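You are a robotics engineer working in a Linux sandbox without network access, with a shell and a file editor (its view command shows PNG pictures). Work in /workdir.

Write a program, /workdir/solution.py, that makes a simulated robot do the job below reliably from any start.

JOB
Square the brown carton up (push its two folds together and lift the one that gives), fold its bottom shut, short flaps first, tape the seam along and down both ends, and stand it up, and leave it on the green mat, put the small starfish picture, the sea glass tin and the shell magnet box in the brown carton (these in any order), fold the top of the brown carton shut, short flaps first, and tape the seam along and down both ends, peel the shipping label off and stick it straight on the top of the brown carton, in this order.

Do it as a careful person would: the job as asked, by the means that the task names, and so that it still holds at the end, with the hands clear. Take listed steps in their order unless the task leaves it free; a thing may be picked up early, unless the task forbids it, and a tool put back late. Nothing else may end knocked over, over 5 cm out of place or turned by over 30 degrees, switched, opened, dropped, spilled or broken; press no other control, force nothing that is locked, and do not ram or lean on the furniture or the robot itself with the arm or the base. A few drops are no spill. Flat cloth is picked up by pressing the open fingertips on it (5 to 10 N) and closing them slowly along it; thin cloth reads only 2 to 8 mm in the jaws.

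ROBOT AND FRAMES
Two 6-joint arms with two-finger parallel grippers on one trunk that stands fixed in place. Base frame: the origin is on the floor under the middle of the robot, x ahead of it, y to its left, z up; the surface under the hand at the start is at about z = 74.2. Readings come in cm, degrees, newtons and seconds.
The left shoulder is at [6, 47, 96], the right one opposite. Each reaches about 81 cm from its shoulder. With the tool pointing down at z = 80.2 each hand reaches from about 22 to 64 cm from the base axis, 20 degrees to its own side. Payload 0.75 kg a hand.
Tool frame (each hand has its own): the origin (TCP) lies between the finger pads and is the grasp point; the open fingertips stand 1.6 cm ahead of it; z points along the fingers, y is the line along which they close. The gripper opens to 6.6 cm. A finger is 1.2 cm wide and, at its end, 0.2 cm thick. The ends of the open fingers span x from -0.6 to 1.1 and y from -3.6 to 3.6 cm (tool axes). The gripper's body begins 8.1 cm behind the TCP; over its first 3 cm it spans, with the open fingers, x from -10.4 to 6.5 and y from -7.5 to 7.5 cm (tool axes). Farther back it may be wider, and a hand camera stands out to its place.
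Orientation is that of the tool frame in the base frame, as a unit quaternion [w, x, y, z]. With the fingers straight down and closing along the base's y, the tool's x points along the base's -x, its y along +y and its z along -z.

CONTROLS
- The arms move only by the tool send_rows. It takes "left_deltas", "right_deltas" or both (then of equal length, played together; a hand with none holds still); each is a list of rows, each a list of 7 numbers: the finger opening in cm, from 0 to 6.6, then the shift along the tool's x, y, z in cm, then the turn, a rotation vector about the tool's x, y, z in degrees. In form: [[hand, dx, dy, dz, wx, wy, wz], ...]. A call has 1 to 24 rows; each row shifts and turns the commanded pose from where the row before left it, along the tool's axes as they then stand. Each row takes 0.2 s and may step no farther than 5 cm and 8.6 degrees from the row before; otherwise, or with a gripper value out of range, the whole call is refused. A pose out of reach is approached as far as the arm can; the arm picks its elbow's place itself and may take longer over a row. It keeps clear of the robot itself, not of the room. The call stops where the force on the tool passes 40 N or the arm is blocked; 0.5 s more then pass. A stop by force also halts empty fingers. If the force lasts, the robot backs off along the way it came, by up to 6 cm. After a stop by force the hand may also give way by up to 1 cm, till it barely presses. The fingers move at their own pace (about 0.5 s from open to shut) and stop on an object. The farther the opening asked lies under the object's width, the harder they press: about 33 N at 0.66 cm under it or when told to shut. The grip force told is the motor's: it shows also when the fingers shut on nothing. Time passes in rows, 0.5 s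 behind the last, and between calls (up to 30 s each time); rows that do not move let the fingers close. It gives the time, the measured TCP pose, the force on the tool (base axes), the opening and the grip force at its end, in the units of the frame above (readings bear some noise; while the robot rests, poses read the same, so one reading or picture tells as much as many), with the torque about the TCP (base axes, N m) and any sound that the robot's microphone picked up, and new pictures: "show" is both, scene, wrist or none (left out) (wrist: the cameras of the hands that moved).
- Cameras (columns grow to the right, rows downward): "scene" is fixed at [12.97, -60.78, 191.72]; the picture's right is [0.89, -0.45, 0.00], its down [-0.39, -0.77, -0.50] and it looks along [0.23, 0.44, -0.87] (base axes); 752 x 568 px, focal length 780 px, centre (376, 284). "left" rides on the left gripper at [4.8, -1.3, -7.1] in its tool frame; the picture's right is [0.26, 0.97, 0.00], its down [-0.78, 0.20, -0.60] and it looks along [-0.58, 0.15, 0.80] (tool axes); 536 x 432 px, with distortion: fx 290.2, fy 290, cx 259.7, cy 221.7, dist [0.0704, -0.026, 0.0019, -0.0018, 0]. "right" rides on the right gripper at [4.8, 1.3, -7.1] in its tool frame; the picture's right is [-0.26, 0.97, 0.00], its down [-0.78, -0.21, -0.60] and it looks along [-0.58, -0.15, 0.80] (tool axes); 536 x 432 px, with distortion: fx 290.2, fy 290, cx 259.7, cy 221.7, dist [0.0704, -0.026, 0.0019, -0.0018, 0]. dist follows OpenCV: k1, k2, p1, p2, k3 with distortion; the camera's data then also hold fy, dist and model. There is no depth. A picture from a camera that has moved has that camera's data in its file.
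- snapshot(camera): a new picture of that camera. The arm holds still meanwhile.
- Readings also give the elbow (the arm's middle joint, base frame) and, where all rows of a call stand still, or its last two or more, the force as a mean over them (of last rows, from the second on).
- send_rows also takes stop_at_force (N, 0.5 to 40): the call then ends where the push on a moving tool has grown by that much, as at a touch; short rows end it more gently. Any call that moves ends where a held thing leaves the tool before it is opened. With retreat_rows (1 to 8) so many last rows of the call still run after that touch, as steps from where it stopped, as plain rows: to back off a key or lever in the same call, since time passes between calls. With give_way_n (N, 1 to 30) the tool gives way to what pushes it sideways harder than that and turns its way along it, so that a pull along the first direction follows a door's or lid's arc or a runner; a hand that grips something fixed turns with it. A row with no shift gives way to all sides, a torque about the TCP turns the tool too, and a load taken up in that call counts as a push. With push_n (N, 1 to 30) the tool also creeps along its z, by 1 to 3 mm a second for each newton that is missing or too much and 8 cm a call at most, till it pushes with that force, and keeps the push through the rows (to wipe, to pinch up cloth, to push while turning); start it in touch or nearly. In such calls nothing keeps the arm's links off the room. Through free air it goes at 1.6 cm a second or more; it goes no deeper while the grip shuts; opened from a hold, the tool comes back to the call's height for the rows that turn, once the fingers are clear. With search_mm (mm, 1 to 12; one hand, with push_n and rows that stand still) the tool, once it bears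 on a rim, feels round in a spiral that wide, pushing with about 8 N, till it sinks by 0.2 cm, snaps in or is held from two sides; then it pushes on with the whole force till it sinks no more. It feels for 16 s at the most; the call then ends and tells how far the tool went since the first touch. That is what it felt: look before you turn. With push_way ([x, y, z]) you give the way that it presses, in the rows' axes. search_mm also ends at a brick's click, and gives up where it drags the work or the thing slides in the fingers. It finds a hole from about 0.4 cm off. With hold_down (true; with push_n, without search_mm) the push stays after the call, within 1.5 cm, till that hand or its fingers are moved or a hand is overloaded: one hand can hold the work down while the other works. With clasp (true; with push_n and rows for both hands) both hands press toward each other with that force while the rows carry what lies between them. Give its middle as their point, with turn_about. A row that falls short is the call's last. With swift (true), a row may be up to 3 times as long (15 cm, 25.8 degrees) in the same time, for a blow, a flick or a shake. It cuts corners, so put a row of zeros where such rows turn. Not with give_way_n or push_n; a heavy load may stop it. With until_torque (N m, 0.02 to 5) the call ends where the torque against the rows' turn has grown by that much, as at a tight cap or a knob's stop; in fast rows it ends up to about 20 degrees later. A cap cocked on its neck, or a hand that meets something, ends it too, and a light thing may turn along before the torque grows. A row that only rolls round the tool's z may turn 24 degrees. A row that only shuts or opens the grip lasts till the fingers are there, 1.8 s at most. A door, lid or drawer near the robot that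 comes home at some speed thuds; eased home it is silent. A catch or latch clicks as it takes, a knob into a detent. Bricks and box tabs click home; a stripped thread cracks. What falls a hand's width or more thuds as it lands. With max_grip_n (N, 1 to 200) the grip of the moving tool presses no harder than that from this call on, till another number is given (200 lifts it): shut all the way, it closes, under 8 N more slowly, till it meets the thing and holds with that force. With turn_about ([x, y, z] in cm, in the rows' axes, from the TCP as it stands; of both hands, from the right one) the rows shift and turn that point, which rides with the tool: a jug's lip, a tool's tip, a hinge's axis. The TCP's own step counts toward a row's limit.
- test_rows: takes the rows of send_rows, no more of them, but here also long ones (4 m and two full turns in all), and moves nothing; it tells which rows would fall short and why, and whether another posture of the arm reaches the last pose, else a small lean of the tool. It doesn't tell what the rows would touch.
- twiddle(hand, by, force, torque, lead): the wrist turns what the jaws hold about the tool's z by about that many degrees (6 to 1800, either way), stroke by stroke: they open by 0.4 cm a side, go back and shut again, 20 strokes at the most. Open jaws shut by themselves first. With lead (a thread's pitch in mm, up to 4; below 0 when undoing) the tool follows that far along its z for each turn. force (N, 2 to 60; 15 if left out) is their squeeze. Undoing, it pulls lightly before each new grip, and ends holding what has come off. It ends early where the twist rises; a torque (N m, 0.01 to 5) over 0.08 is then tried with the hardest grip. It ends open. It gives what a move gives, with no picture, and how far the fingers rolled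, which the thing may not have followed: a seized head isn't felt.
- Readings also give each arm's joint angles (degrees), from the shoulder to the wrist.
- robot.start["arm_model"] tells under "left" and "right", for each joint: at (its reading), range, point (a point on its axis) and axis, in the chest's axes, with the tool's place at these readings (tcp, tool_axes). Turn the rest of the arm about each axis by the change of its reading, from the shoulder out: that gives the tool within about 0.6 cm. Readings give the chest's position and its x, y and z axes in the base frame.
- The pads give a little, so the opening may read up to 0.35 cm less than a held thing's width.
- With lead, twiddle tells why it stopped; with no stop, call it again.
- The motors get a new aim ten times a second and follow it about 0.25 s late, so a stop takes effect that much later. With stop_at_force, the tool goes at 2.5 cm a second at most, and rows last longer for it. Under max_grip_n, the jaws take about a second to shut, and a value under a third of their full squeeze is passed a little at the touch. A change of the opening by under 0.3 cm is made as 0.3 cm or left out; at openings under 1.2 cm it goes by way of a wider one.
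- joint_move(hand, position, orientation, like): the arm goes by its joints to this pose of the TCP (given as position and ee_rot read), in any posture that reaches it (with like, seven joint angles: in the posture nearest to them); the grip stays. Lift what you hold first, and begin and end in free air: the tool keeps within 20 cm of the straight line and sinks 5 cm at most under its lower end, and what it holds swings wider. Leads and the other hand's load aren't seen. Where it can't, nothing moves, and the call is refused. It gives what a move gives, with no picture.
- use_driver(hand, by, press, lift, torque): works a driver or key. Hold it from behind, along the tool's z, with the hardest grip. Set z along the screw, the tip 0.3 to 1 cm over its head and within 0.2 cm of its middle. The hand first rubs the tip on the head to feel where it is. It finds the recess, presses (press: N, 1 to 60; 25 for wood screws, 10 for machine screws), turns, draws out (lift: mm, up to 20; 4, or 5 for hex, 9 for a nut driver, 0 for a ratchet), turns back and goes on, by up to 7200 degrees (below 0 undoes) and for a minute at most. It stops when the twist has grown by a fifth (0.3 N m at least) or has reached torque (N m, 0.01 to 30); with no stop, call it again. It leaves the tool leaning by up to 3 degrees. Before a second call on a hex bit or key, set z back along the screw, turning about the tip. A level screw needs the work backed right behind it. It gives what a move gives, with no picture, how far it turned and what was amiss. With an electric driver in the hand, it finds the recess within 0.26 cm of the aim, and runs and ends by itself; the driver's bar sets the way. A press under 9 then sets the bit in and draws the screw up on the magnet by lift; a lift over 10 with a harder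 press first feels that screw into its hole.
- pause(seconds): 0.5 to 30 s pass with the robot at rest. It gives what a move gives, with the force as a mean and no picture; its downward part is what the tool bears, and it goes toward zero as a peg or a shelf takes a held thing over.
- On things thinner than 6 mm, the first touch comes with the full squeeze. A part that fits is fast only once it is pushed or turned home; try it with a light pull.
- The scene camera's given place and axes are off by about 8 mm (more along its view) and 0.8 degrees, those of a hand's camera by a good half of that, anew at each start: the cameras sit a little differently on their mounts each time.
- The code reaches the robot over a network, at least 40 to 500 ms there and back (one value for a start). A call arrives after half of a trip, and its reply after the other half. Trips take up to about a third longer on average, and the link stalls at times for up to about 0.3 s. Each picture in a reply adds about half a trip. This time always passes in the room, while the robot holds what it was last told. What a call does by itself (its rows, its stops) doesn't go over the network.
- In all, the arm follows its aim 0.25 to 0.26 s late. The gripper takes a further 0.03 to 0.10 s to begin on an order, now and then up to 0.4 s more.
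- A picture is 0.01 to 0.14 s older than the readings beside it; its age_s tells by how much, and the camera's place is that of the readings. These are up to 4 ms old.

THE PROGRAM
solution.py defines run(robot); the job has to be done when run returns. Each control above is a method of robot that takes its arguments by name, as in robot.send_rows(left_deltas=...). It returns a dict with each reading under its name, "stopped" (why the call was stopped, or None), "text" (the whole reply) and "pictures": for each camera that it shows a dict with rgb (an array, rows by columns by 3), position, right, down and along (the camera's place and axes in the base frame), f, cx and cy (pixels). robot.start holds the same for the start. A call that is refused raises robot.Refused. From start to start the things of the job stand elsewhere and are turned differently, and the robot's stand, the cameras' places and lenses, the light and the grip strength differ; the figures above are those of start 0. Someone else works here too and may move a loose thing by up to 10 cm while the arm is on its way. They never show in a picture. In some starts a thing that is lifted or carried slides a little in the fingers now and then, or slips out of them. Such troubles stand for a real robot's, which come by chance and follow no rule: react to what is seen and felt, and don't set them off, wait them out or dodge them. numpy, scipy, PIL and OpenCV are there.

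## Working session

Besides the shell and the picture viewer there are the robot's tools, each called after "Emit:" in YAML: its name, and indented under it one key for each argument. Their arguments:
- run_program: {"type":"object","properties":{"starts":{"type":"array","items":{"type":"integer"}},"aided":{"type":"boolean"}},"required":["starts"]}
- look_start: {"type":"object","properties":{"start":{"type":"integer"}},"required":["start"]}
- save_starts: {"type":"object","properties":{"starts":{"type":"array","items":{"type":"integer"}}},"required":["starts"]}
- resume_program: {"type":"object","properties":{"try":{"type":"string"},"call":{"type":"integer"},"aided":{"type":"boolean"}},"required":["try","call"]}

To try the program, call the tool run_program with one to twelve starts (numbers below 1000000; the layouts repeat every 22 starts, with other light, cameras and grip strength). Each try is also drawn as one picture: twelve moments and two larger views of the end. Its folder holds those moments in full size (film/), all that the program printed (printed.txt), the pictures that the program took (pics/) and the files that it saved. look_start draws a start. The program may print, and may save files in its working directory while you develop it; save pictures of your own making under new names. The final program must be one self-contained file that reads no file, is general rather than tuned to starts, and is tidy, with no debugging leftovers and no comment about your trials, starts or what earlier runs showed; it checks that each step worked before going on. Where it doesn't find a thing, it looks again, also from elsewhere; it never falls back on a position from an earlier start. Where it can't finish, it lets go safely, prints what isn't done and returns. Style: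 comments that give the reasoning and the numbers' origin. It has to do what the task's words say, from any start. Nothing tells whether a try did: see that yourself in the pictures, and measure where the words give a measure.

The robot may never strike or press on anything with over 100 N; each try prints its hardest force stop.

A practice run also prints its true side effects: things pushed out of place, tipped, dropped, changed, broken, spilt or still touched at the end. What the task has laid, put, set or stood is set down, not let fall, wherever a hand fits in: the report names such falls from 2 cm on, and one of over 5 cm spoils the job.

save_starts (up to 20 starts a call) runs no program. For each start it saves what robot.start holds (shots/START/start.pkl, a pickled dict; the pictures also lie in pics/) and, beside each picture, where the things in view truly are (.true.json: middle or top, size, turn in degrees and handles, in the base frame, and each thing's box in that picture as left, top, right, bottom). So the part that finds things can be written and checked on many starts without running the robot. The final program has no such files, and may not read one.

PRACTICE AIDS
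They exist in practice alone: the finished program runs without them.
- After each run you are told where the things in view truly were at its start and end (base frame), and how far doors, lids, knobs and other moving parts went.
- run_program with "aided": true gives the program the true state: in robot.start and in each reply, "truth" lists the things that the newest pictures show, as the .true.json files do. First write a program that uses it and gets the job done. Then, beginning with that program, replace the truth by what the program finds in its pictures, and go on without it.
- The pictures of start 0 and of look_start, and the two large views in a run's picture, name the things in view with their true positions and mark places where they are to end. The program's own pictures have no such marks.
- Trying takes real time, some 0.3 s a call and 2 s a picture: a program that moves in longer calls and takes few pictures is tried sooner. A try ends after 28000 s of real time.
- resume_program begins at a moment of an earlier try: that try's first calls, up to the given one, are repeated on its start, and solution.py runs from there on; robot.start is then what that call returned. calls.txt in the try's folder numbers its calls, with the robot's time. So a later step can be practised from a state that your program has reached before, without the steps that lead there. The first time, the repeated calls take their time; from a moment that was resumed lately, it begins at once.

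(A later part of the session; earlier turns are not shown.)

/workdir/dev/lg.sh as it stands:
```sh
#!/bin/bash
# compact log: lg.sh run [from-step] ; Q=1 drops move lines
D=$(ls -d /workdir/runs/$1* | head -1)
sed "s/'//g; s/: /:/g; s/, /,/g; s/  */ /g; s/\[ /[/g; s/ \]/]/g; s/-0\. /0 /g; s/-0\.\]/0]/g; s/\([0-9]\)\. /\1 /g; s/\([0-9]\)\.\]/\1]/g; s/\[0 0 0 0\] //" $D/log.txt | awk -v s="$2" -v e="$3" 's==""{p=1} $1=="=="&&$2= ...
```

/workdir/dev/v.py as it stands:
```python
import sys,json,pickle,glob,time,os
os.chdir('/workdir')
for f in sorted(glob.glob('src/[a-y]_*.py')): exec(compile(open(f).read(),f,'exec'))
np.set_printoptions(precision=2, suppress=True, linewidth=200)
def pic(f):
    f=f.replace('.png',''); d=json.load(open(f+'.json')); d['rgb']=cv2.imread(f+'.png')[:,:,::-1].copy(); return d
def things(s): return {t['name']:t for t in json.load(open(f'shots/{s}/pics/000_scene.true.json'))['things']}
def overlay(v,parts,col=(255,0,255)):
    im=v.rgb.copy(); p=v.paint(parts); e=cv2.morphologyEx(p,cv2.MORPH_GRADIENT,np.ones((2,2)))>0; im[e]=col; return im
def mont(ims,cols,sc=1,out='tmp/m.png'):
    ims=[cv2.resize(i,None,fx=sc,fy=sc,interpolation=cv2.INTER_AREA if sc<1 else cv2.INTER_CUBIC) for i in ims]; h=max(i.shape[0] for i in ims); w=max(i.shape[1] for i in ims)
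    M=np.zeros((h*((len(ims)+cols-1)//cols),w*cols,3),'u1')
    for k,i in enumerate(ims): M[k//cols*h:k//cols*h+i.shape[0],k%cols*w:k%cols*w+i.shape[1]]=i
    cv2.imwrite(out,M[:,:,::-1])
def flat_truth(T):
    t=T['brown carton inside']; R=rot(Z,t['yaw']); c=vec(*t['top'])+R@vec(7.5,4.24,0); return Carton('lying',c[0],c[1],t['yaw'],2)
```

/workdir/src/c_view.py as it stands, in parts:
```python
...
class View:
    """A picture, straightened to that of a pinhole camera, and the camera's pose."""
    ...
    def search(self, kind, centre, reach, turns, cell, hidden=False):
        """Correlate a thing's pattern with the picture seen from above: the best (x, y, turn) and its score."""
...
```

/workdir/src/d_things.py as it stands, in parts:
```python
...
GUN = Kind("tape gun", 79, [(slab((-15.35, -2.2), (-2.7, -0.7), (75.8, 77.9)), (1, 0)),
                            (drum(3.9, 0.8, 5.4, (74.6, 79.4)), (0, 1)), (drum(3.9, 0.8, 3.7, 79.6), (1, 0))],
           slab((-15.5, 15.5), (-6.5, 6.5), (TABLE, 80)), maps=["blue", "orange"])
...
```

Emit:
run_program:
  starts: [9,0]
  aided: true

```text
start 9: the program ran to its end; ended at 282 s after 108 calls; force stops 1, the hardest at 46 N; side effects: none; picture: runs/045_start9/film.png
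truly, at the start (base frame, cm): brown carton middle [39.0, 5.4, 74.4], turned -100.0 degrees; green mat top [37.8, -1.5, 74.2], turned -90.0 degrees; small starfish picture middle [23.9, 28.3, 75.6], turned 3.0 degrees; brown carton inside top [34.9, 6.1, 82.0], turned -100.0 degrees; sea glass tin middle [33.1, 40.5, 75.8], turned 101.0 degrees; shell magnet box middle [52.8, 42.5, 75.6], turned 115.0 degrees; shipping label middle [48.2, 29.4, 81.5], turned -91.0 degrees; brown carton front bottom flap middle [30.5, 6.9, 74.4], turned to 0.0 degrees (shut 90.0, open 0.0); brown carton back bottom flap middle [27.9, -7.9, 75.3], turned to 0.0 degrees (shut 90.0, open 0.0); brown carton left bottom flap middle [31.5, 10.3, 75.0], turned to 0.0 degrees (shut 90.0, open 0.0); brown carton back wall middle [36.4, -9.4, 75.3], turned to 178.0 degrees (shut 90.0, open 0.0); brown carton left wall middle [39.6, 8.9, 75.0], turned to 2.0 degrees (shut 90.0, open 0.0); brown carton right bottom flap middle [27.7, -11.4, 74.6], turned to -0.0 degrees (shut 90.0, open 0.0); label feeder middle [50.8, 29.3, 77.7], turned -91.0 degrees; brown carton right wall middle [35.8, -12.8, 74.6], turned to 2.0 degrees (shut 90.0, open 0.0); brown carton front top flap middle [47.5, 3.9, 74.4], turned to 0.0 degrees (shut 90.0, open 0.0)
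truly, at the end (base frame, cm): brown carton middle [45.5, -4.4, 74.4], turned -101.0 degrees; green mat top [37.8, -1.5, 74.2], turned -90.0 degrees; small starfish picture middle [23.9, 28.3, 75.6], turned 3.0 degrees; brown carton inside top [41.4, -3.6, 82.0], turned -101.0 degrees; sea glass tin middle [33.1, 40.5, 75.8], turned 101.0 degrees; shell magnet box middle [52.8, 42.5, 75.6], turned 115.0 degrees; shipping label middle [48.2, 29.4, 81.5], turned -91.0 degrees; blue tape gun middle [42.4, -38.3, 76.9], turned 5.0 degrees; brown carton left wall middle [46.2, -1.0, 75.0], turned to 2.0 degrees (shut 90.0, open 0.0); brown carton right wall middle [41.9, -22.6, 74.6], turned to 2.0 degrees (shut 90.0, open 0.0); brown carton left top flap middle [54.3, -2.5, 75.0], turned to 0.0 degrees (shut 90.0, open 0.0); brown carton left bottom flap middle [38.1, 0.6, 75.0], turned to 0.0 degrees (shut 90.0, open 0.0); brown carton back wall middle [42.6, -19.1, 75.3], turned to 178.0 degrees (shut 90.0, open 0.0); brown carton front top flap middle [54.0, -6.1, 74.4], turned to 0.1 degrees (shut 90.0, open 0.0); brown carton back top flap middle [51.1, -20.8, 75.3], turned to 0.0 degrees (shut 90.0, open 0.0); brown carton front bottom flap middle [37.0, -2.8, 74.4], turned to 0.1 degrees (shut 90.0, open 0.0)
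truly, parts that move: brown carton front bottom flap turns from 90 (shut) to 0 (open) degrees: 0 at the start, 0 to 0.1 on the way, 0.1 at the end; brown carton back bottom flap turns from 90 (shut) to 0 (open) degrees: 0 at the start, 0 to 0 on the way, 0 at the end; brown carton left bottom flap turns from 90 (shut) to 0 (open) degrees: 0 at the start, 0 to 0 on the way, 0 at the end; brown carton back wall turns from 90 (shut) to 0 (open) degrees: 178 at the start, 178 to 178 on the way, 178 at the end; brown carton left wall turns from 90 (shut) to 0 (open) degrees: 2 at the start, 2 to 2 on the way, 2 at the end; brown carton right bottom flap turns from 90 (shut) to 0 (open) degrees: -0 at the start, -0 to -0 on the way, 0 at the end; brown carton right wall turns from 90 (shut) to 0 (open) degrees: 2 at the start, 2 to 2 on the way, 2 at the end; brown carton front top flap turns from 90 (shut) to 0 (open) degrees: 0 at the start, 0 to 0.1 on the way, 0.1 at the end

start 0: the program ran to its end; ended at 423 s after 186 calls; force stops 1, the hardest at 43 N; side effects: order carton left bottom is still touched; order carton right bottom is still touched; picture: runs/045_start0/film.png
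truly, at the start (base frame, cm): brown carton middle [41.6, -6.6, 74.4], turned -109.0 degrees; green mat top [42.8, -1.5, 74.2], turned -90.0 degrees; small starfish picture middle [30.9, 25.2, 75.6], turned -174.0 degrees; brown carton inside top [37.6, -5.3, 82.0], turned -109.0 degrees; sea glass tin middle [45.2, 34.5, 75.8], turned -127.0 degrees; shell magnet box middle [35.5, 41.8, 75.6], turned -58.0 degrees; shipping label middle [62.9, 25.7, 81.5], turned -67.0 degrees; brown carton left bottom flap middle [34.9, -0.7, 75.0], turned to 0.0 degrees (shut 90.0, open 0.0); brown carton front bottom flap middle [33.4, -3.9, 74.4], turned to 0.0 degrees (shut 90.0, open 0.0); brown carton left wall middle [42.7, -3.3, 75.0], turned to 2.0 degrees (shut 90.0, open 0.0); brown carton back bottom flap middle [28.6, -18.1, 75.3], turned to 0.0 degrees (shut 90.0, open 0.0); brown carton back wall middle [36.8, -20.8, 75.3], turned to 178.0 degrees (shut 90.0, open 0.0); brown carton left top flap middle [50.5, -5.9, 75.0], turned to 0.0 degrees (shut 90.0, open 0.0); brown carton front top flap middle [49.8, -9.4, 74.4], turned to 0.0 degrees (shut 90.0, open 0.0); brown carton right bottom flap middle [27.8, -21.5, 74.6], turned to -0.0 degrees (shut 90.0, open 0.0); brown carton right wall middle [35.6, -24.2, 74.6], turned to 2.0 degrees (shut 90.0, open 0.0)
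truly, at the end (base frame, cm): brown carton middle [33.8, -6.6, 86.6], turned -48.0 degrees; small starfish picture middle [30.9, 25.2, 75.6], turned -174.0 degrees; brown carton inside top [39.5, -1.5, 90.8], turned -48.0 degrees; sea glass tin middle [45.2, 34.5, 75.8], turned -127.0 degrees; shell magnet box middle [35.5, 41.8, 75.6], turned -58.0 degrees; shipping label middle [62.9, 25.7, 81.5], turned -67.0 degrees; brown carton right bottom flap middle [46.8, -9.7, 94.8], turned to 9.2 degrees (shut 90.0, open 0.0); brown carton left bottom flap middle [34.2, 4.2, 88.7], turned to 127.1 degrees (shut 90.0, open 0.0); brown carton left wall middle [32.3, 6.6, 86.6], turned to 87.3 degrees (shut 90.0, open 0.0); brown carton right wall middle [47.2, -10.1, 86.6], turned to 87.3 degrees (shut 90.0, open 0.0); brown carton front bottom flap middle [33.7, -6.7, 95.2], turned to -1.4 degrees (shut 90.0, open 0.0); brown carton back bottom flap middle [45.8, 3.1, 95.3], turned to -1.3 degrees (shut 90.0, open 0.0); brown carton left top flap middle [32.3, 6.6, 78.4], turned to 0.0 degrees (shut 90.0, open 0.0); brown carton back wall middle [45.7, 3.1, 86.6], turned to 92.7 degrees (shut 90.0, open 0.0); brown carton front top flap middle [33.8, -6.6, 78.0], turned to -1.1 degrees (shut 90.0, open 0.0); brown carton right top flap middle [47.2, -10.1, 78.4], turned to 0.0 degrees (shut 90.0, open 0.0)
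truly, parts that move: brown carton left bottom flap turns from 90 (shut) to 0 (open) degrees: 0 at the start, -0.2 to 127.1 on the way, 127.1 at the end; brown carton front bottom flap turns from 90 (shut) to 0 (open) degrees: 0 at the start, -1.4 to 0.5 on the way, -1.4 at the end; brown carton left wall turns from 90 (shut) to 0 (open) degrees: 2 at the start, 2 to 126 on the way, 87.3 at the end; brown carton back bottom flap turns from 90 (shut) to 0 (open) degrees: 0 at the start, -5.5 to 0 on the way, -1.3 at the end; brown carton back wall turns from 90 (shut) to 0 (open) degrees: 178 at the start, 54 to 178 on the way, 92.7 at the end; brown carton left top flap turns from 90 (shut) to 0 (open) degrees: 0 at the start, 0 to 0 on the way, 0 at the end; brown carton front top flap turns from 90 (shut) to 0 (open) degrees: 0 at the start, -2.2 to 1 on the way, -1.1 at the end; brown carton right bottom flap turns from 90 (shut) to 0 (open) degrees: -0 at the start, -0.6 to 28.2 on the way, 9.2 at the end
```

```bash
cd /workdir && dev/lg.sh 045_start9 square | tail -32; echo; dev/lg.sh 045_start0 calib | tail -36
```

```text
== square call 82 t 234
 carton [38.2 -2.0] turn -99.6 skew 4 err [0.5 0.0] turn 0.4 skew 2 agree 0.96 misfit 1524 cpu 0.4
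 T lw:2 C[39.0,5.4,74.4] y-100 t0
92 l[40.2 10 82.2] e[0 0.1 0.2] F[4 -2 -2] g0 r[36.1 -12.9 82.1] e[-0.2 -0.1 0.1] F[0 1 0] g0
93 l[40.1 10 75.6] e[-0.1 0.1 0.5] F[-1 1 1] g0 r[36.3 -13 75.3] e[-0.1 -0.2 0.2] F[0 0 4] g0
 T lw:2 C[39.0,5.4,74.7] y-100 t1
94 l[40.1 9.9 75.4] e[-0.1 0.1 0.3] F[1 1 10] g0 r[36.3 -13 75.2] e[0 -0.2 0.1] F[0 -2 19] g0
 T lw:2 C[39.0,5.4,74.6] y-100 t1
95 l[47.1 -0.1 75.1] e[0 0.6 0] F[-6 9 9] g0 r[42.6 -23.1 75.4] e[-0.4 0.3 0.3] F[-4 0 8] g0
 T lw:2 C[45.6,-4.4,74.4] y-102 t0
96 l[47.1 -0.6 82.1] e[0 0.1 0.1] F[3 -4 -1] g0 r[42.8 -23.5 81.7] e[-0.3 -0.2 -0.3] F[1 0 -2] g0
 T lw:2 C[45.5,-4.4,74.4] y-101 t0
 carton [44.4 -11.9] turn -101.3 skew 4 err [0.4 -0.2] turn -0.3 skew 2 agree 0.98 misfit 1784 cpu 0.6
 carton [44.5 -11.8] turn -101.1 skew 4 err [0.4 -0.1] turn -0.1 skew 2 agree 0.99 misfit 1254 cpu 0.2
106 l[48.5 8.1 81.3] e[0.1 -0.2 0.1] F[5 -2 -1] g0 r[40.6 -32.2 81.4] e[0.1 0.1 0.2] F[-3 -1 0] g0
107 l[48.5 7.7 76.2] e[0.2 -0.1 0.5] F[-4 3 1] g0 r[41.1 -31.3 77.7] e[0.6 0.4 1.5] F[-10 -3 30] g0
108 STOP stopped in row 2 (right hand):the force on the tool passed its limit at 46 N (the readings are from after the stop); the commande
 ~^^^^^^^^^^
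 File "solution.py",line 410,in settle
 self.play({arm:[arm.q] * 2 for arm in off})
 ~~~~~~~~~^^^^^^^^^^^^^^^^^^^^^^^^^^^^^^^^^^^
 File "solution.py",line 376,in play
 raise Trouble("the arm was stopped:" + stopped)
<run_path>.Trouble:the arm was stopped:stopped in row 2 (right hand):the force on the tool passed its limit at 46 N (the readings are from after the stop); the commanded 


== calib call 133 t 298
144 !! left hand out of reach,approached as far as the arm can:row 21 (row 21:the arm cant take that pose from this posture; short by 0.8 cm and 4.0 degrees)
 calib [9,9] mat [0 -0.4] -0.5 [-1.1 0 -0.1 3.9 0 1.7] [-0.1 0 -0.3 -1 1.2 2.1]
 carton [40.3 -3.3] turn -51.6 skew 76 err [0.1 -0.1] turn 0.4 skew 1 agree 0.98 misfit 1932 cpu 7.3
== end call 169 t 384
 carton [40.3 -3.3] turn -51.7 skew 76 err [0.1 -0.1] turn 0.3 skew 1 agree 0.98 misfit 1365 cpu 0.4
 T lw:75 C[33.2,-6.2,86.6] y-52 t90
179 l[31.3 4.3 101.1] e[-0.1 -0.1 0.3] F[-1 1 -1] g4.5 r[49.2 -10.9 101.4] e[0 0.1 0.6] F[0 1 1] g4.5
180 l[31.6 4.2 96.8] e[0.2 -0.2 0.5] F[0 0 0] g4.5 r[49 -10.9 96.2] e[-0.2 0.1 -0.1] F[2 1 1] g4.5
181 l[31.5 4.3 96.5] e[0.1 -0.1 0.2] F[0 3 2] g0.32 r[49.3 -11.1 95.8] e[0.1 -0.1 -0.5] F[0 -1 1] g0.31
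 T lw:76 C[33.3,-6.3,86.6] y-51 t90
182 l[31.7 3.7 96.5] e[0 -0.2 0.2] F[2 -2 2] g0.3 r[49 -10.8 96] e[0.2 -0.3 -0.3] F[-2 -4 -2] g0.3
 T lw:92 C[34.4,-8.2,86.7] y-51 t90
183 l[35.3 0 94.9] e[0.9 -0.4 3.6] F[6 -4 16] g2.3 r[48.4 -8.1 94.7] e[2.3 -1.2 3.4] F[5 -8 21] g2.4
 T ft:-2 lb:50 lw:89 rb:28 C[34.9,-7.9,86.6] y-50 t90
184 STOP stopped in row 7 (left hand):the held thing left the tool; the commanded pose is now the measured one
184 l[34.4 0.5 90.3] e[0.8 -0.9 2.6] F[-1 2 1] g0 r[48.3 -7.4 94.2] e[1.3 0.7 6.4] F[1 -3 3] g2.9
 T ft:-2 lb:104 lw:87 rb:28 C[34.4,-7.1,86.6] y-49 t90
185 l[33.7 1.2 88.9] e[0.1 -0.3 1.2] F[4 -4 2] g0 r[48.5 -7.9 92.3] e[1.5 0.2 4.6] F[1 -1 31] g2.2
 T lb:119 lw:88 rb:11 C[33.8,-6.6,86.6] y-48 t90
186 STOP stopped in row 2 (right hand):the force on the tool passed its limit at 43 N (the readings are from after the stop); the commande
 ~^^^^^^^^^^
 File "solution.py",line 410,in settle
 self.play({arm:[arm.q] * 2 for arm in off})
 ~~~~~~~~~^^^^^^^^^^^^^^^^^^^^^^^^^^^^^^^^^^^
 File "solution.py",line 376,in play
 raise Trouble("the arm was stopped:" + stopped)
<run_path>.Trouble:the arm was stopped:stopped in row 2 (right hand):the force on the tool passed its limit at 43 N (the readings are from after the stop); the commanded 
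```

View /workdir/runs/045_start0/film.png

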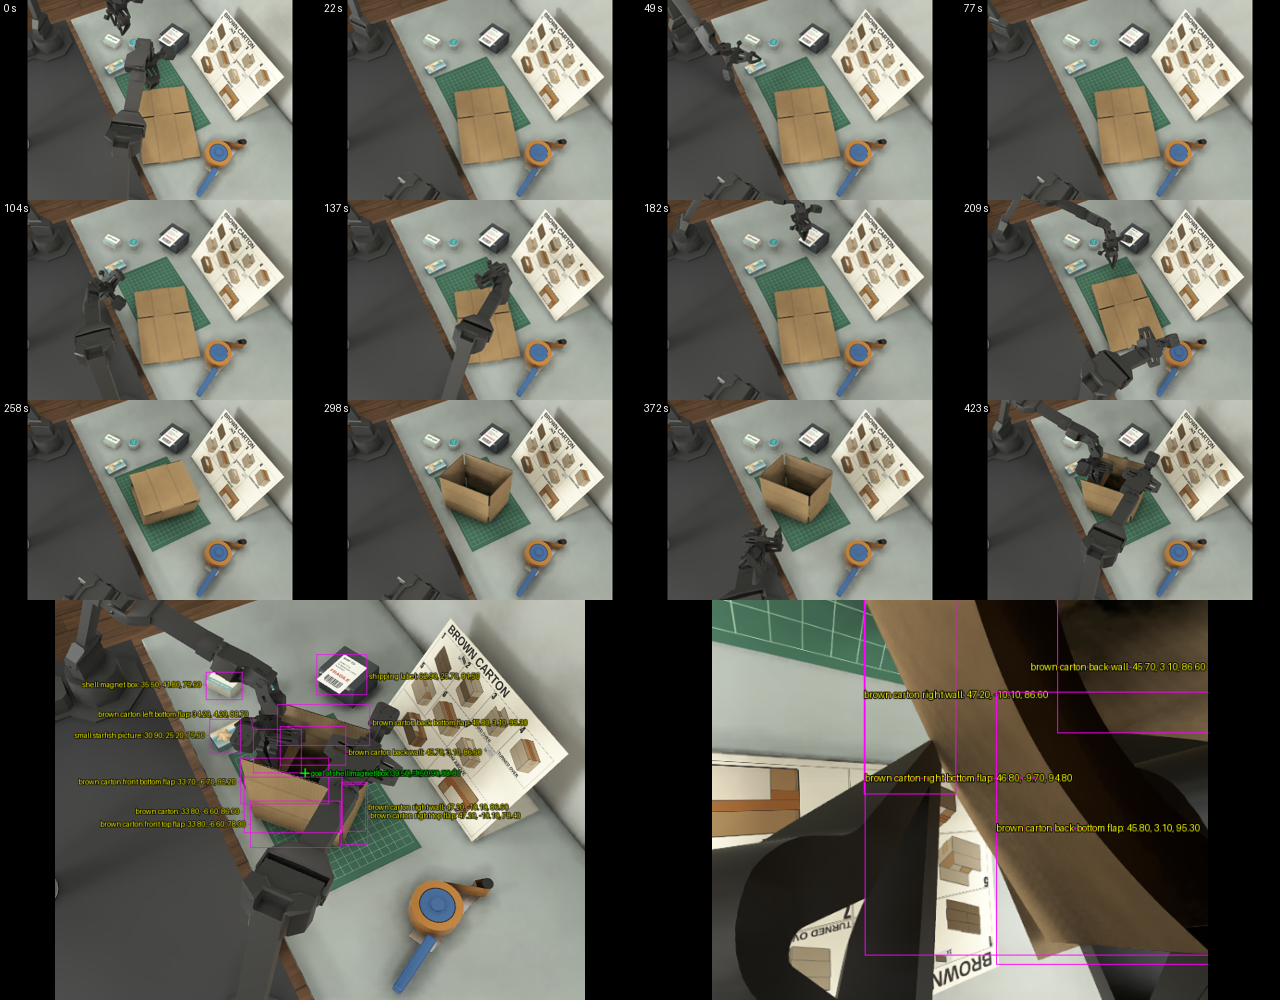

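```bash
cd /workdir && sed -n 1,74p dev/x0.py | cut -c1-260; python3 - <<'E'
import json,glob
for n in range(20):
    T={}
    for f in glob.glob(f'/workdir/shots/{n}/pics/*.true.json'): T.update({t['name']:t for t in json.load(open(f))['things']})
    g=T.get('blue tape gun'); l=T.get('shipping label')
    print(n,T['green mat']['top'][:2],g and (g['centre'][:2],g['yaw']),l and (l['centre'][:2],l['yaw']),[T[k]['centre'][:2] if k in T else None for k in('small starfish picture','sea glass tin','shell magnet box')])
E
```

```text
PARK=vec(-60,-15,125,0,55,0)
class Job(Mover):
    boxes=[]
    def obstacles(s): return s.boxes
def square(j):
    L,R=j.arms; tr=j.robot.tr
    c=tr['brown carton']; C=pose([*c['centre'][:2],74.2],rot(Z,c['yaw'])); u,v=C[:3,0],C[:3,1]
    P=lambda *a: place(C,vec(*a))
    Rt=lambda t: axes(-Z*cos(t)+u*sin(t),x=-v)
    tip=lambda a: place(inv(C),place(a.read,TIP))
    j.travel(L,tip_at(P(-12,0,3),Rt(45)),grip=0); j.travel(R,tip_at(P(27.3,0,3),Rt(-45)),grip=0); j.settle(L,R)
    j.go({L:tip_at(P(-11.7,0,-0.3),Rt(45)),R:tip_at(P(27,0,0.5),Rt(-45))},0.5); j.settle(R); log(tip(L),tip(R))
    j.go({L:tip_at(P(-9.8,0,-0.3),Rt(45)),R:tip_at(P(23.5,0,0.6),Rt(-45))},0.4); log(tip(L),tip(R))
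    j.go({R:tip_at(P(23.3,0,3),Rt(-45))},0.4,show='scene'); log(tip(L),tip(R))
    arc=lambda a,r: tip_at(P(11+r*cos(a),0,r*sin(a)),Rt(-45))
    j.go({R:[arc(20,13.5),arc(30,14.2)],L:[tip_at(P(-10.6,0,-0.1),Rt(45))]*2},0.7,show='scene')
    j.go({R:[arc(a,14.6) for a in (45,60,75,92)]},0.7,show='scene'); log(tip(L),tip(R))
    ckpt(j,'square')
    Lp=lambda be: tip_at(P(11-21.9*cos(be),0,21.9*sin(be)+0.3),Rt(45+be/4)); Rp=lambda be: tip_at(P(10.7,0,15),Rt(-45-be/4))
    bs=(6,12,20,28,36,42); j.go({L:[Lp(b) for b in bs],R:[Rp(b) for b in bs]},0.7,show='scene')
    bs=(30,15,5,0); j.go({L:[Lp(b) for b in bs],R:[Rp(b) for b in bs]},0.7,show='scene')
    j.go({R:shifted(R.aim,u*4+Z*0.3)},0.6); j.go({R:shifted(R.aim,u*6+Z*4),L:shifted(L.aim,-u*4+Z*6)},1.5,show='scene')
    ckpt(j,'over')
def flip(j,W=(40,-8),hd=145):
    L,R=j.arms; tr=j.robot.tr
    c=tr['brown carton']; C=pose([*c['centre'][:2],74.2],rot(Z,c['yaw'])); u,v=C[:3,0],C[:3,1]
    bw=place(inv(C),tr['back wall']['centre']); P=lambda *a: place(C,vec(*a))
    j.boxes=[(C@pose([2.6,0,7.4]),vec(13.8,12.2,7.5))]; j.travel(R,PARK)
    Rg=max([axes(rot(Z,-30)@v,y=s*Z) for s in (1,-1)],key=lambda R:R[:,0]@u)
    G=pose(P(bw[0]-3,-10.3,bw[2]),Rg)
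    mid=pose(P(bw[0]/2,0,7.7),C[:3,:3]); H=inv(mid)@G
    end=pose([*W,74.2+12.1],rot(Z,hd-180)@rot(X,-90))
    path=[shifted(blend(mid,end,t),Z*h)@H for t,h in ((0,7),(0.2,11),(0.4,11),(0.6,10),(0.8,8),(1,5))]
    j.travel(L,shifted(G,-v*5),then=[G]+path,grip=4); j.settle(L)
    j.go({L:G},1); j.set_grip(0,L,show='scene')
    j.go({L:path[:2]},2,5,show='scene'); j.go({L:path[2:]},2,5,show='scene'); j.settle(L)
    j.go({L:shifted(end,-Z*0.2)@H},0.6,show='scene'); j.set_grip(4,L); j.go({L:L.aim@pose([0,0,-6])},show='scene')
    j.boxes=[(end,vec(13.8,12.2,7.5))]; j.travel(L,PARK); snap(j); ckpt(j,'flip')
def upright(j,th=None):
    tr=j.robot.tr; c=tr['brown carton']; th=th or tr['left wall']['now']
    u=rot(Z,c['yaw'])@X; w=np.cross(Z,u); d=u*cos(th)+w*sin(th); n=u*sin(th)-w*cos(th)
    return vec(*c['centre'])+7.6*d+Z*4.8,u,w,d,n
def insist(j,arms,gain=0.8,n=2,lim=8,**kw):
    for _ in range(n):
        for a in arms: a.trim=np.clip(a.trim+gain*(a.q-a.q_read),-lim,lim)
        j.play({a:[a.q]*2 for a in arms},**kw)
RO=vec(14.15,-5.1,0); DOWN=np.diag([-1.,1,-1])
def gunpose(p,t,phi):
    R=np.column_stack([-Z,-t,np.cross(Z,t)])@rot(Z,-phi)
    return pose(p-R@RO,R)
def pickgun(j,x=-3.5,al=10):
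    R=j.right; g=j.robot.tr['blue tape gun']; G=j.G0=pose(g['centre'],rot(Z,g['yaw']))
    j.H=pose([x,-1.7,-0.3],rot(Y,-al)@DOWN@rot(Z,180))
    M=G@j.H; j.travel(R,shifted(M,Z*8),then=[M],grip=4.5); j.settle(R); j.go({R:shifted(M,Z*3)},1); j.settle(R); j.go({R:M},0.7); j.settle(R)
    j.set_grip(0,R,max_grip_n=200,show='both'); log(j.robot.tr['blue tape gun'])
GUNBALLS=np.array([(3.9,0.8,0,6.3),(14.15,-5.1,0,2.8),(10,-3,0,3.5),(-8,-1.7,0,2),(-11,-1.7,0,2),(-14,-1.7,0,2)])
def gunload(j): j.right.load=np.column_stack([place(inv(j.H),GUNBALLS[:,:3]),GUNBALLS[:,3]]); j.right.point=place(inv(j.H),RO); j.right.weight=4; j.right.balance=place(inv(j.H),vec(2,-0.5,0))
def guntruth(j):
    g=j.robot.tr['blue tape gun']; R=j.right; G=R.read@inv(j.H)
    c=vec(*g['centre']); a=G[:3,:3]@vec(9.38,1.66,0); b=c-g['handles'][0]
    ax=np.cross(unit(a),unit(b)); Rm=rot(ax,np.degrees(np.arcsin(norm(ax))))@G[:3,:3]
    return pose(c,Rm)
def gs(j,c='scene'):
    snap(j,c); G=guntruth(j); O,u,w,d,n=upright(j); C=pose(O,axes(Z,x=u)); g=inv(C)@G
    log('     roller',place(g,RO),'phi %.0f'%heading((-g[2,0],-g[0,0])),'slip',rot_log((inv(j.right.read@inv(j.H))@G)[:3,:3]).round(0),'' if 'blue tape gun' in j.robot.fresh else 'STALE')
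    for k,t in j.robot.fresh.items():
        if 'tape' in k and k!='blue tape gun': log(t)
def look(arm,eye,target,up=Z):
    s=arm.side; Cm=pose((4.8,-1.3*s,-7.1),axes(vec(-0.58,0.15*s,0.8),x=vec(0.26*s,0.97,0)))
    best=[]
    for r in range(0,360,30):
        M=pose(eye,axes(target-eye,y=-up)@rot(Z,r))@inv(Cm); q,m=arm.posture([M])
        best.append((min(m,8)*100-np.abs((q-arm.q)*SWEEP).sum(),r,M))
    return max(best,key=lambda b:b[0])[2]
0 [42.8, -1.5] None ([62.9, 25.7], -67.0) [[30.9, 25.2], [45.2, 34.5], [35.5, 41.8]]
1 [42.8, -1.5] None ([64.7, 28.0], -97.0) [[38.2, 24.7], [32.6, 38.0], [48.2, 39.5]]
2 [42.8, -1.5] None ([58.6, 28.8], -95.0) [[28.4, 34.5], [62.3, 43.6], [41.6, 31.8]]
3 [42.8, -1.5] None ([67.1, 25.9], -105.0) [[28.0, 27.9], [40.2, 39.9], [47.4, 26.9]]
4 [42.8, -1.5] None ([51.8, 29.3], -79.0) [[35.3, 29.3], None, [38.1, 39.6]]
5 [42.8, -1.5] None ([58.1, 28.3], -101.0) [[40.9, 28.7], [27.8, 43.6], [45.3, 38.6]]
6 [42.8, -1.5] None ([60.0, 28.3], -117.0) [[34.2, 30.6], [32.0, 41.7], [52.8, 41.6]]
7 [47.8, -6.5] None ([67.3, 18.4], -74.0) [[34.0, 24.7], [33.1, 36.7], [43.6, 24.9]]
8 [42.8, -1.5] None ([66.0, 25.1], -74.0) [[38.7, 35.8], [28.2, 27.5], [54.1, 34.1]]
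9 [37.8, -1.5] None ([48.2, 29.4], -91.0) [[23.9, 28.3], [33.1, 40.5], [52.8, 42.5]]
10 [47.8, -6.5] None ([60.0, 26.4], -97.0) [[47.0, 25.7], [65.1, 40.3], [38.4, 36.3]]
11 [47.8, -6.5] None ([62.7, 25.6], -68.0) [[49.4, 43.0], [40.4, 26.8], [51.3, 27.5]]
12 [47.8, -6.5] None ([66.1, 23.4], -88.0) [[50.7, 25.1], [33.8, 22.3], [48.9, 42.4]]
13 [37.8, -1.5] None ([54.4, 30.7], -97.0) [[36.7, 28.8], [24.5, 46.6], [37.8, 42.9]]
14 [42.8, -1.5] None ([58.2, 28.5], -95.0) [[26.0, 40.8], [29.5, 30.0], [58.7, 40.2]]
15 [47.8, -6.5] None ([58.0, 25.9], -56.0) [[44.9, 22.7], [34.0, 24.7], [43.9, 32.1]]
16 [47.8, -6.5] None ([58.3, 25.9], -86.0) [[46.1, 23.8], [30.5, 36.9], [45.3, 34.6]]
17 [47.8, -6.5] None ([69.1, 20.8], -96.0) [[65.2, 37.0], [31.9, 31.3], [50.1, 37.3]]
18 [42.8, -1.5] None ([56.5, 29.3], -113.0) [[39.5, 33.1], [40.5, 45.2], [28.1, 31.2]]
19 [42.8, -1.5] None ([58.1, 30.9], -81.0) [[43.0, 29.3], [34.6, 41.6], [29.5, 25.5]]
```

```bash
cd /workdir && cat dev/x2.py dev/x3.py | cut -c1-300; ls runs; grep -l "def short" runs/*/solution.py 2>/dev/null | tail -3; ls runs/029*
```

```text
def run(robot):
    j=begin(robot,Job,'021_start7','flip'); L,R=j.arms
    O,u,w,d,n=upright(j)
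    def P(arm,a,n=u,r=5.3,up=0):
        s=arm.side; h=O-s*u*11-Z*0.4; m=n*s; ww=np.cross(Z,n)
        t=np.interp(a,(0,60,135),(3,8,18)); side=-s*np.interp(a,(0,90),(20,10))
        z=-Z*cos(t)+m*sin(t)+ww*sin(side)
        back=np.interp(a,(0,45,70,90),(0,-0.5,0.3,0.5))
        return tip_at(h+(Z*cos(a)+m*sin(a))*r+(Z*sin(a)-m*cos(a))*back+Z*up,axes(z,x=s*ww))
    for arm in j.arms: j.travel(arm,P(arm,0,n,up=4),then=[P(arm,a) for a in (0,45,90,135)],grip=4)
    j.settle(L,R); j.go({a:P(a,0,n) for a in j.arms},1); j.set_grip(0,L,R,max_grip_n=10); snap(j)
    j.go({a:P(a,0,rot(Z,2)@u) for a in j.arms},1,2,show='both')
    for a in (12,25,40,55,70,90,110,125,140):
        j.go({arm:[P(arm,a-7),P(arm,a)] for arm in j.arms},0.7,show='both' if a in(25,55,90,140) else 'none')
    j.go({arm:[P(arm,a) for a in (110,90,60,30)] for arm in j.arms},1,show='both')
    j.travel(R,PARK); j.travel(L,PARK); snap(j); ckpt(j,'short')
def run(robot):
    j=begin(robot,Job,'029_start7','short'); L,R=j.arms; j.robot.n=74
    O,u,w,d,n=upright(j); j.O,j.u,j.w=O,u,w
    def P(arm,a,r=5.5,back=0.5,up=0):
        s=arm.side; m=-w*s; h=O-m*7.5
        t=np.interp(a,(0,90),(45,40))
        z=-Z*cos(t)+(rot(Z,60 if s>0 else 0)@m)*sin(t)
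        return tip_at(h+(Z*cos(a)+m*sin(a))*r+(Z*sin(a)-m*cos(a))*back+Z*up,axes(z,x=Z*(-1 if s>0 else 1)))
    j.travel(R,PARK)
    for arm in j.arms: j.travel(arm,P(arm,0,back=3),then=[P(arm,a) for a in (0,45,90)],grip=0)
    j.settle(L,R); snap(j); ckpt(j,'prelong')
    for a in (0,10,20,30,45,60,75,90):
        j.go({arm:[P(arm,a)] for arm in j.arms},0.5,show='scene')
    ckpt(j,'long')
    j.go({arm:[P(arm,a) for a in (70,50,30,10)] for arm in j.arms},1,show='scene')
    ckpt(j,'released')
002_start1
003_start0
004_start7
005_start7
006_start7
007_start7
008_start7
009_start7
010_start7
011_start7
012_start7
013_start7
014_start7
015_start7
016_start7
017_start7
018_start7
019_start7
020_start0
020_start7
021_start7
022_start7
023_start7
024_start7
025_start7
026_start7
027_start7
028_start7
029_start7
030_start7
031_start7
032_start7
033_start7
034_start7
035_start7
036_start7
037_start7
038_start7
039_start7
040_start10
040_start12
040_start13
040_start14
040_start2
040_start7
041_start19
041_start2
041_start9
042_start19
042_start2
042_start9
043_start0
043_start13
043_start7
043_start9
044_start0
044_start9
045_start0
045_start9
runs/045_start0/solution.py
runs/045_start9/solution.py
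calls.txt
ck_short.pkl
film
film.png
jd.txt
log.txt
pics
printed.txt
solution.py
```

```bash
cd /workdir && cat > dev/guns.py <<'E'
exec(open('/workdir/dev/v.py').read())
out={}
for n in range(20):
    v=View(pic(f'shots/{n}/pics/000_scene.png'))
    p,s=v.search(GUN,(50,-40),18,range(-20,50,5),0.4)
    out[n]=[round(float(x),1) for x in p]; print(n,out[n],round(float(s),2),end=' | ')
json.dump(out,open('dev/guns.json','w'))
E
timeout 300 python3 dev/guns.py
```

```text
0 [49.5, -39.8, 25.0] 0.9 | 1 [48.4, -38.4, 0.0] 0.83 | 2 [50.1, -37.2, -10.0] 0.8 | 3 [41.3, -38.1, -20.0] 0.52 | 4 [40.3, -33.9, -20.0] 0.61 | 5 [31.9, -38.8, -10.0] 0.37 | 6 [48.9, -31.7, 5.0] 0.27 | 7 [48.7, -40.6, -10.0] 0.77 | 8 [48.8, -42.6, 20.0] 0.66 | 9 [44.0, -37.5, 20.0] 0.74 | 10 [65.3, -44.5, -5.0] 0.36 | 11 [50.8, -44.4, 0.0] 0.49 | 12 [32.8, -40.5, -20.0] 0.4 | 13 [33.5, -40.3, 40.0] 0.38 | 14 [43.8, -36.1, -10.0] 0.79 | 15 [33.6, -41.0, -15.0] 0.36 | 16 [36.9, -48.8, 25.0] 0.45 | 17 [53.7, -39.8, 15.0] 0.84 | 18 [46.9, -37.5, -15.0] 0.47 | 19 [44.9, -36.7, -10.0] 0.82 | 
```

```bash
cd /workdir && tail -22 runs/029_start7/solution.py | cut -c1-250; cat runs/029_start7/log.txt | cut -c1-200 | tail -40
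```

```text
    return vec(*c['centre'])+7.6*d+Z*4.8,u,w,d,n
def insist(j,arms,gain=0.8,n=2,lim=8,**kw):
    for _ in range(n):
        for a in arms: a.trim=np.clip(a.trim+gain*(a.q-a.q_read),-lim,lim)
        j.play({a:[a.q]*2 for a in arms},**kw)
def run(robot):
    j=begin(robot,Job); L,R=j.arms
    for a in j.arms: a.grip=0; j.anchor(a)
    O,u,w,d,n=upright(j); j.O,j.u,j.w=O,u,w
    def P(arm,a,r=4.5,up=0):
        s=arm.side; h=O-s*u*11-Z*0.4-s*w*2.3; m=u*s
        t=12; side=-s*22
        z=-Z*cos(t)+m*sin(t)+w*sin(side)
        return tip_at(h+(Z*cos(a)+m*sin(a))*r+(Z*sin(a)-m*cos(a))*0.3+Z*up,axes(z,x=s*w))
    j.go({arm:[P(arm,50),P(arm,70),P(arm,90)] for arm in j.arms},0.7,show='scene')
    for a in (100,115,130,140,150):
        j.go({arm:[P(arm,a)] for arm in j.arms},0.5); insist(j,j.arms,n=1,show='both' if a==150 else 'scene')
    for a in j.arms: a.trim*=0
    j.go({arm:[P(arm,a) for a in (130,110,90,60,30)] for arm in j.arms},1,show='scene')
    j.go({a:shifted(a.aim,Z*7-a.side*u*3) for a in j.arms},show='scene')
    j.boxes=[(pose(O-Z*4.8,axes(Z,x=u)),vec(11.5,8,12.3))]
    ckpt(j,'short')
     lb:58 lw:87 rb:63 [('brown carton', [35.9, -14.9, 86.6], -37.0, 90)]
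3  l[33.9 -6.5 92.6] e[-0.2  0.  -0.3] F[-1  0  3] g0.0 r[ 47.6 -11.9  92.7] e[ 0.2 -0.3 -0.2] F[1 0 4] g0.0
     lb:97 lw:87 rb:99 [('brown carton', [36.3, -15.2, 86.6], -35.0, 90)]
4  l[34.  -6.6 92.1] e[-0.1 -0.1  0. ] F[ 0 -1  5] g0.0 r[ 47.5 -11.8  92. ] e[ 0.1 -0.2 -0.1] F[ 0 -1  4] g0.0
     lb:103 lw:87 rb:108 [('brown carton', [36.3, -15.2, 86.6], -35.0, 90)]
5  l[34.  -6.6 92. ] e[-0.1 -0.  -0. ] F[-1 -1  2] g0.0 r[ 47.3 -11.6  91.9] e[-0.1 -0.  -0.2] F[1 0 3] g0.0
     lb:104 lw:87 rb:108 [('brown carton', [36.3, -15.2, 86.6], -35.0, 90)]
6  l[33.9 -6.4 90.7] e[ 0.  -0.  -0.3] F[ 3 -5  4] g0.0 r[ 47.4 -11.7  90.8] e[-0.2  0.1 -0.1] F[-1 -1  4] g0.0
     lb:120 lw:87 rb:118 [('brown carton', [36.3, -15.2, 86.6], -35.0, 90)]
7  l[34.  -6.3 90.6] e[ 0.1  0.1 -0.4] F[ 1 -3  2] g0.0 r[ 47.5 -11.7  90.7] e[-0.2  0.1 -0.2] F[-2  0  4] g0.0
     lb:121 lw:87 rb:120 [('brown carton', [36.3, -15.2, 86.6], -35.0, 90)]
8  l[33.6 -5.8 90. ] e[0.2 0.2 0.1] F[ 4 -7  3] g0.0 r[ 47.9 -12.   89.9] e[-0.2  0.2  0. ] F[-1  1  5] g0.0
     lb:129 lw:87 rb:131 [('brown carton', [36.2, -15.1, 86.6], -35.0, 90)]
9  l[33.6 -5.8 89.9] e[0.1 0.2 0.1] F[ 3 -2  1] g0.0 r[ 48.  -12.   89.7] e[-0.1  0.1 -0.2] F[-1  2  3] g0.0
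     lb:130 lw:87 rb:134 [('brown carton', [36.2, -15.0, 86.6], -35.0, 90)]
10  l[33.1 -5.6 89.3] e[0.  0.1 0. ] F[ 4 -6  1] g0.0 r[ 48.3 -12.4  89.2] e[-0.2 -0.  -0.1] F[-4 -1  4] g0.0
     lb:140 lw:87 rb:141 [('brown carton', [36.1, -15.1, 86.6], -35.0, 90)]
11  l[33.1 -5.6 89.4] e[0.  0.1 0.1] F[ 4 -3  1] g0.0 r[ 48.4 -12.4  89.2] e[-0.1  0.1 -0.1] F[-4  1  2] g0.0
     lb:140 lw:86 rb:141 [('brown carton', [36.1, -15.0, 86.6], -35.0, 90)]
12  l[33.1 -5.4 89.4] e[ 0.6 -0.1  0.6] F[ 10 -10   4] g0.0 r[ 48.6 -12.1  89.2] e[-0.4  0.7  0.4] F[-10   2   5] g0.0
     bt:2 lb:140 lw:86 rb:141 [('brown carton', [36.2, -14.8, 86.6], -35.0, 90)]
13  l[33.1 -5.3 89.4] e[0.6 0.  0.6] F[ 14 -12   5] g0.0 r[ 48.6 -12.   89.2] e[-0.4  0.8  0.4] F[-11   4   5] g0.0
     bt:2 ft:-2 lb:139 lw:86 rb:141 [('brown carton', [36.3, -14.7, 86.6], -35.0, 90)]
14  l[32.2 -4.9 95.5] e[ 0.1  0.1 -1.1] F[ 4 -6  1] g0.0 r[ 49.4 -13.3  96. ] e[-0.1 -0.2 -0.6] F[-3 -2 -1] g0.0
     lb:82 lw:87 rb:93 [('brown carton', [36.3, -15.2, 86.6], -36.0, 90)]
15  l[ 29.8  -3.1 102.4] e[ 0.1  0.1 -1.1] F[ 0  0 -2] g0.0 r[ 51.7 -15.  103. ] e[-0.1 -0.1 -0.6] F[-4 -2 -2] g0.0
== ckpt short call 15
```

```bash
cd /workdir && for r in 024 025 026 027 028; do echo "--- $r"; tail -14 runs/${r}_start7/solution.py | grep -A14 'def P\|def run' | cut -c1-170 | tail -9; grep -o 'lb:[0-9-]* \|lw:[0-9]* \|rb:[0-9-]* \|STOP\|F\[[^]]*\] g[0-9.]*' runs/${r}_start7/log.txt | tr -d '\n' | sed 's/  */ /g' | cut -c1-700; echo; done
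```

```text
--- 024
        z=-Z*cos(t)+m*sin(t)
        return tip_at(h+(Z*cos(a)+m*sin(a))*r+(Z*sin(a)-m*cos(a))*0.5,axes(z,x=-u))
    for arm in j.arms: j.travel(arm,P(arm,-25),then=[P(arm,a) for a in (0,45,90,135)],grip=6.6)
    j.settle(L,R); snap(j,'left')
    for a in (0,12,25,40,60,90,110,125,140):
        if a==90: j.set_grip(2,L,R)
        j.go({arm:[P(arm,a-10),P(arm,a)] for arm in j.arms},0.7,show='both' if a in(25,60,90,140) else 'none')
    j.go({arm:[P(arm,a) for a in (110,90,60,30)] for arm in j.arms},1,show='both')
    j.travel(R,PARK); j.travel(L,PARK); snap(j); ckpt(j,'short')
lw:78 

--- 025
        z=-Z*cos(t)+m*sin(t)+w*sin(0 if s>0 else np.interp(a,(0,90),(20,12)))
        return tip_at(h+(Z*cos(a)+m*sin(a))*r+(Z*sin(a)-m*cos(a))*0.5,axes(z,x=-u))
    for arm in j.arms: j.travel(arm,P(arm,-25),then=[P(arm,a) for a in (0,45,90,135)],grip=6.6)
    j.settle(L,R); snap(j,'left')
    for a in (0,12,25,40,60,90,110,125,140):
        if a==90: j.set_grip(2,L,R)
        j.go({arm:[P(arm,a-10),P(arm,a)] for arm in j.arms},0.7,show='both' if a in(25,60,90,140) else 'none')
    j.go({arm:[P(arm,a) for a in (110,90,60,30)] for arm in j.arms},1,show='both')
    j.travel(R,PARK); j.travel(L,PARK); snap(j); ckpt(j,'short')
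lw:78 F[-2 5 -1] g6.6F[5 2 0] g6.6lw:78 F[-2 4 0] g6.6F[ 2 1 -1] g6.6lb:3 lw:66 rb:4 F[-3 4 -1] g6.6F[7 2 0] g6.6lb:3 lw:55 rb:4 F[-3 5 -1] g6.6F[5 2 1] g6.6lb:2 lw:47 rb:2 F[-4 5 -1] g6.6F[6 1 2] g6.6lb:2 lw:39 rb:2 F[-3 4 -1] g2.0F[5 1 1] g2.0lw:39 rb:2 F[-4 5 -1] g2.0F[ 1 -2 5] g2.0lb:2 lw:31 rb:2 F[-5 6 8] g2.0F[ 0 -2 16] g1.9lb:2 lw:29 rb:2 F[-3 7 13] g2.0F[-6 -6 26] g1.9lb:3 lw:29 rb:2 F[ 3 -1 20] g1.9F[-11 -6 31] g1.9lb:3 lw:30 rb:2 F[ 2 -6 0] g2.0F[-5 -2 -1] g2.0lw:50 lw:60 

--- 026
        back=np.interp(a,(0,45,70,90),(0,-0.5,0.3,0.5))
        return tip_at(h+(Z*cos(a)+m*sin(a))*r+(Z*sin(a)-m*cos(a))*back+Z*up,axes(z,x=s*ww))
    for arm in j.arms: j.travel(arm,P(arm,0,n,up=4),then=[P(arm,a) for a in (0,45,90,135)],grip=4)
    j.settle(L,R); j.go({a:P(a,0,n) for a in j.arms},1); j.set_grip(0,L,R,max_grip_n=10); snap(j)
    j.go({a:P(a,0,rot(Z,2)@u) for a in j.arms},1,2,show='both')
    for a in (12,25,40,55,70,90,110,125,140):
        j.go({arm:[P(arm,a-7),P(arm,a)] for arm in j.arms},0.7,show='both' if a in(25,55,90,140) else 'none')
    j.go({arm:[P(arm,a) for a in (110,90,60,30)] for arm in j.arms},1,show='both')
    j.travel(R,PARK); j.travel(L,PARK); snap(j); ckpt(j,'short')
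lw:78 F[ 5 -6 2] g4.0F[0 0 2] g4.0F[ 2 -3 1] g0.3F[-2 -2 0] g0.3lb:-2 lw:77 F[ 3 -5 1] g0.3F[-2 -3 0] g0.3lb:-2 lw:90 F[-5 4 0] g0.4F[ 3 -3 0] g0.4lb:4 lw:86 rb:5 F[-8 7 2] g0.8F[ 7 -5 3] g0.6lb:12 lw:86 rb:10 F[-8 7 5] g1.4F[ 7 -5 7] g1.1lb:24 lw:85 rb:22 F[-7 6 9] g1.8F[ 3 -7 11] g1.4lb:34 lw:85 rb:28 F[-3 2 12] g2.1F[ 0 -5 12] g1.9lb:41 lw:85 rb:40 F[-1 -2 14] g2.4F[-2 -4 18] g2.2lb:50 lw:85 rb:49 STOPF[ 1 -2 5] g2.4F[2 2 4] g0.0lb:67 lw:88 rb:106 F[0 1 4] g1.1F[-1 0 1] g0.0lb:83 lw:88 rb:103 F[ 5 -7 4] g0.0F[-4 -1 3] g0.0lb:91 lw:87 rb:104 F[ 5 -8 3] g0.0F[-5 -1 2] g0.0lb:113 lw:88 rb:114 F[ 4 -6 1] g0.0F[3 3 1] g0.0lb:58 lw:87 rb:63 

--- 027
lb:58 lw:87 rb:63 F[ 0 -1 0] g0.0F[-5 -3 -1] g0.0

--- 028
lb:58 lw:87 rb:63 F[-1 0 -1] g0.0F[-5 -3 -1] g0.0F[-4 6 0] g0.0F[-3 -3 0] g0.0lb:58 lw:88 rb:63 F[1 9 0] g0.0F[-7 -8 0] g0.0lb:58 lw:90 rb:63 F[ 4 16 1] g0.0F[-12 -13 0] g0.0lb:58 lw:90 rb:63 F[ 8 18 1] g0.0F[-16 -18 3] g0.0lb:58 lw:90 rb:63 F[11 20 6] g0.0F[-18 -20 4] g0.0lb:58 lw:90 rb:63 STOPF[2 0 3] g0.0F[-2 -1 -1] g0.0lb:58 lw:90 rb:63 
```

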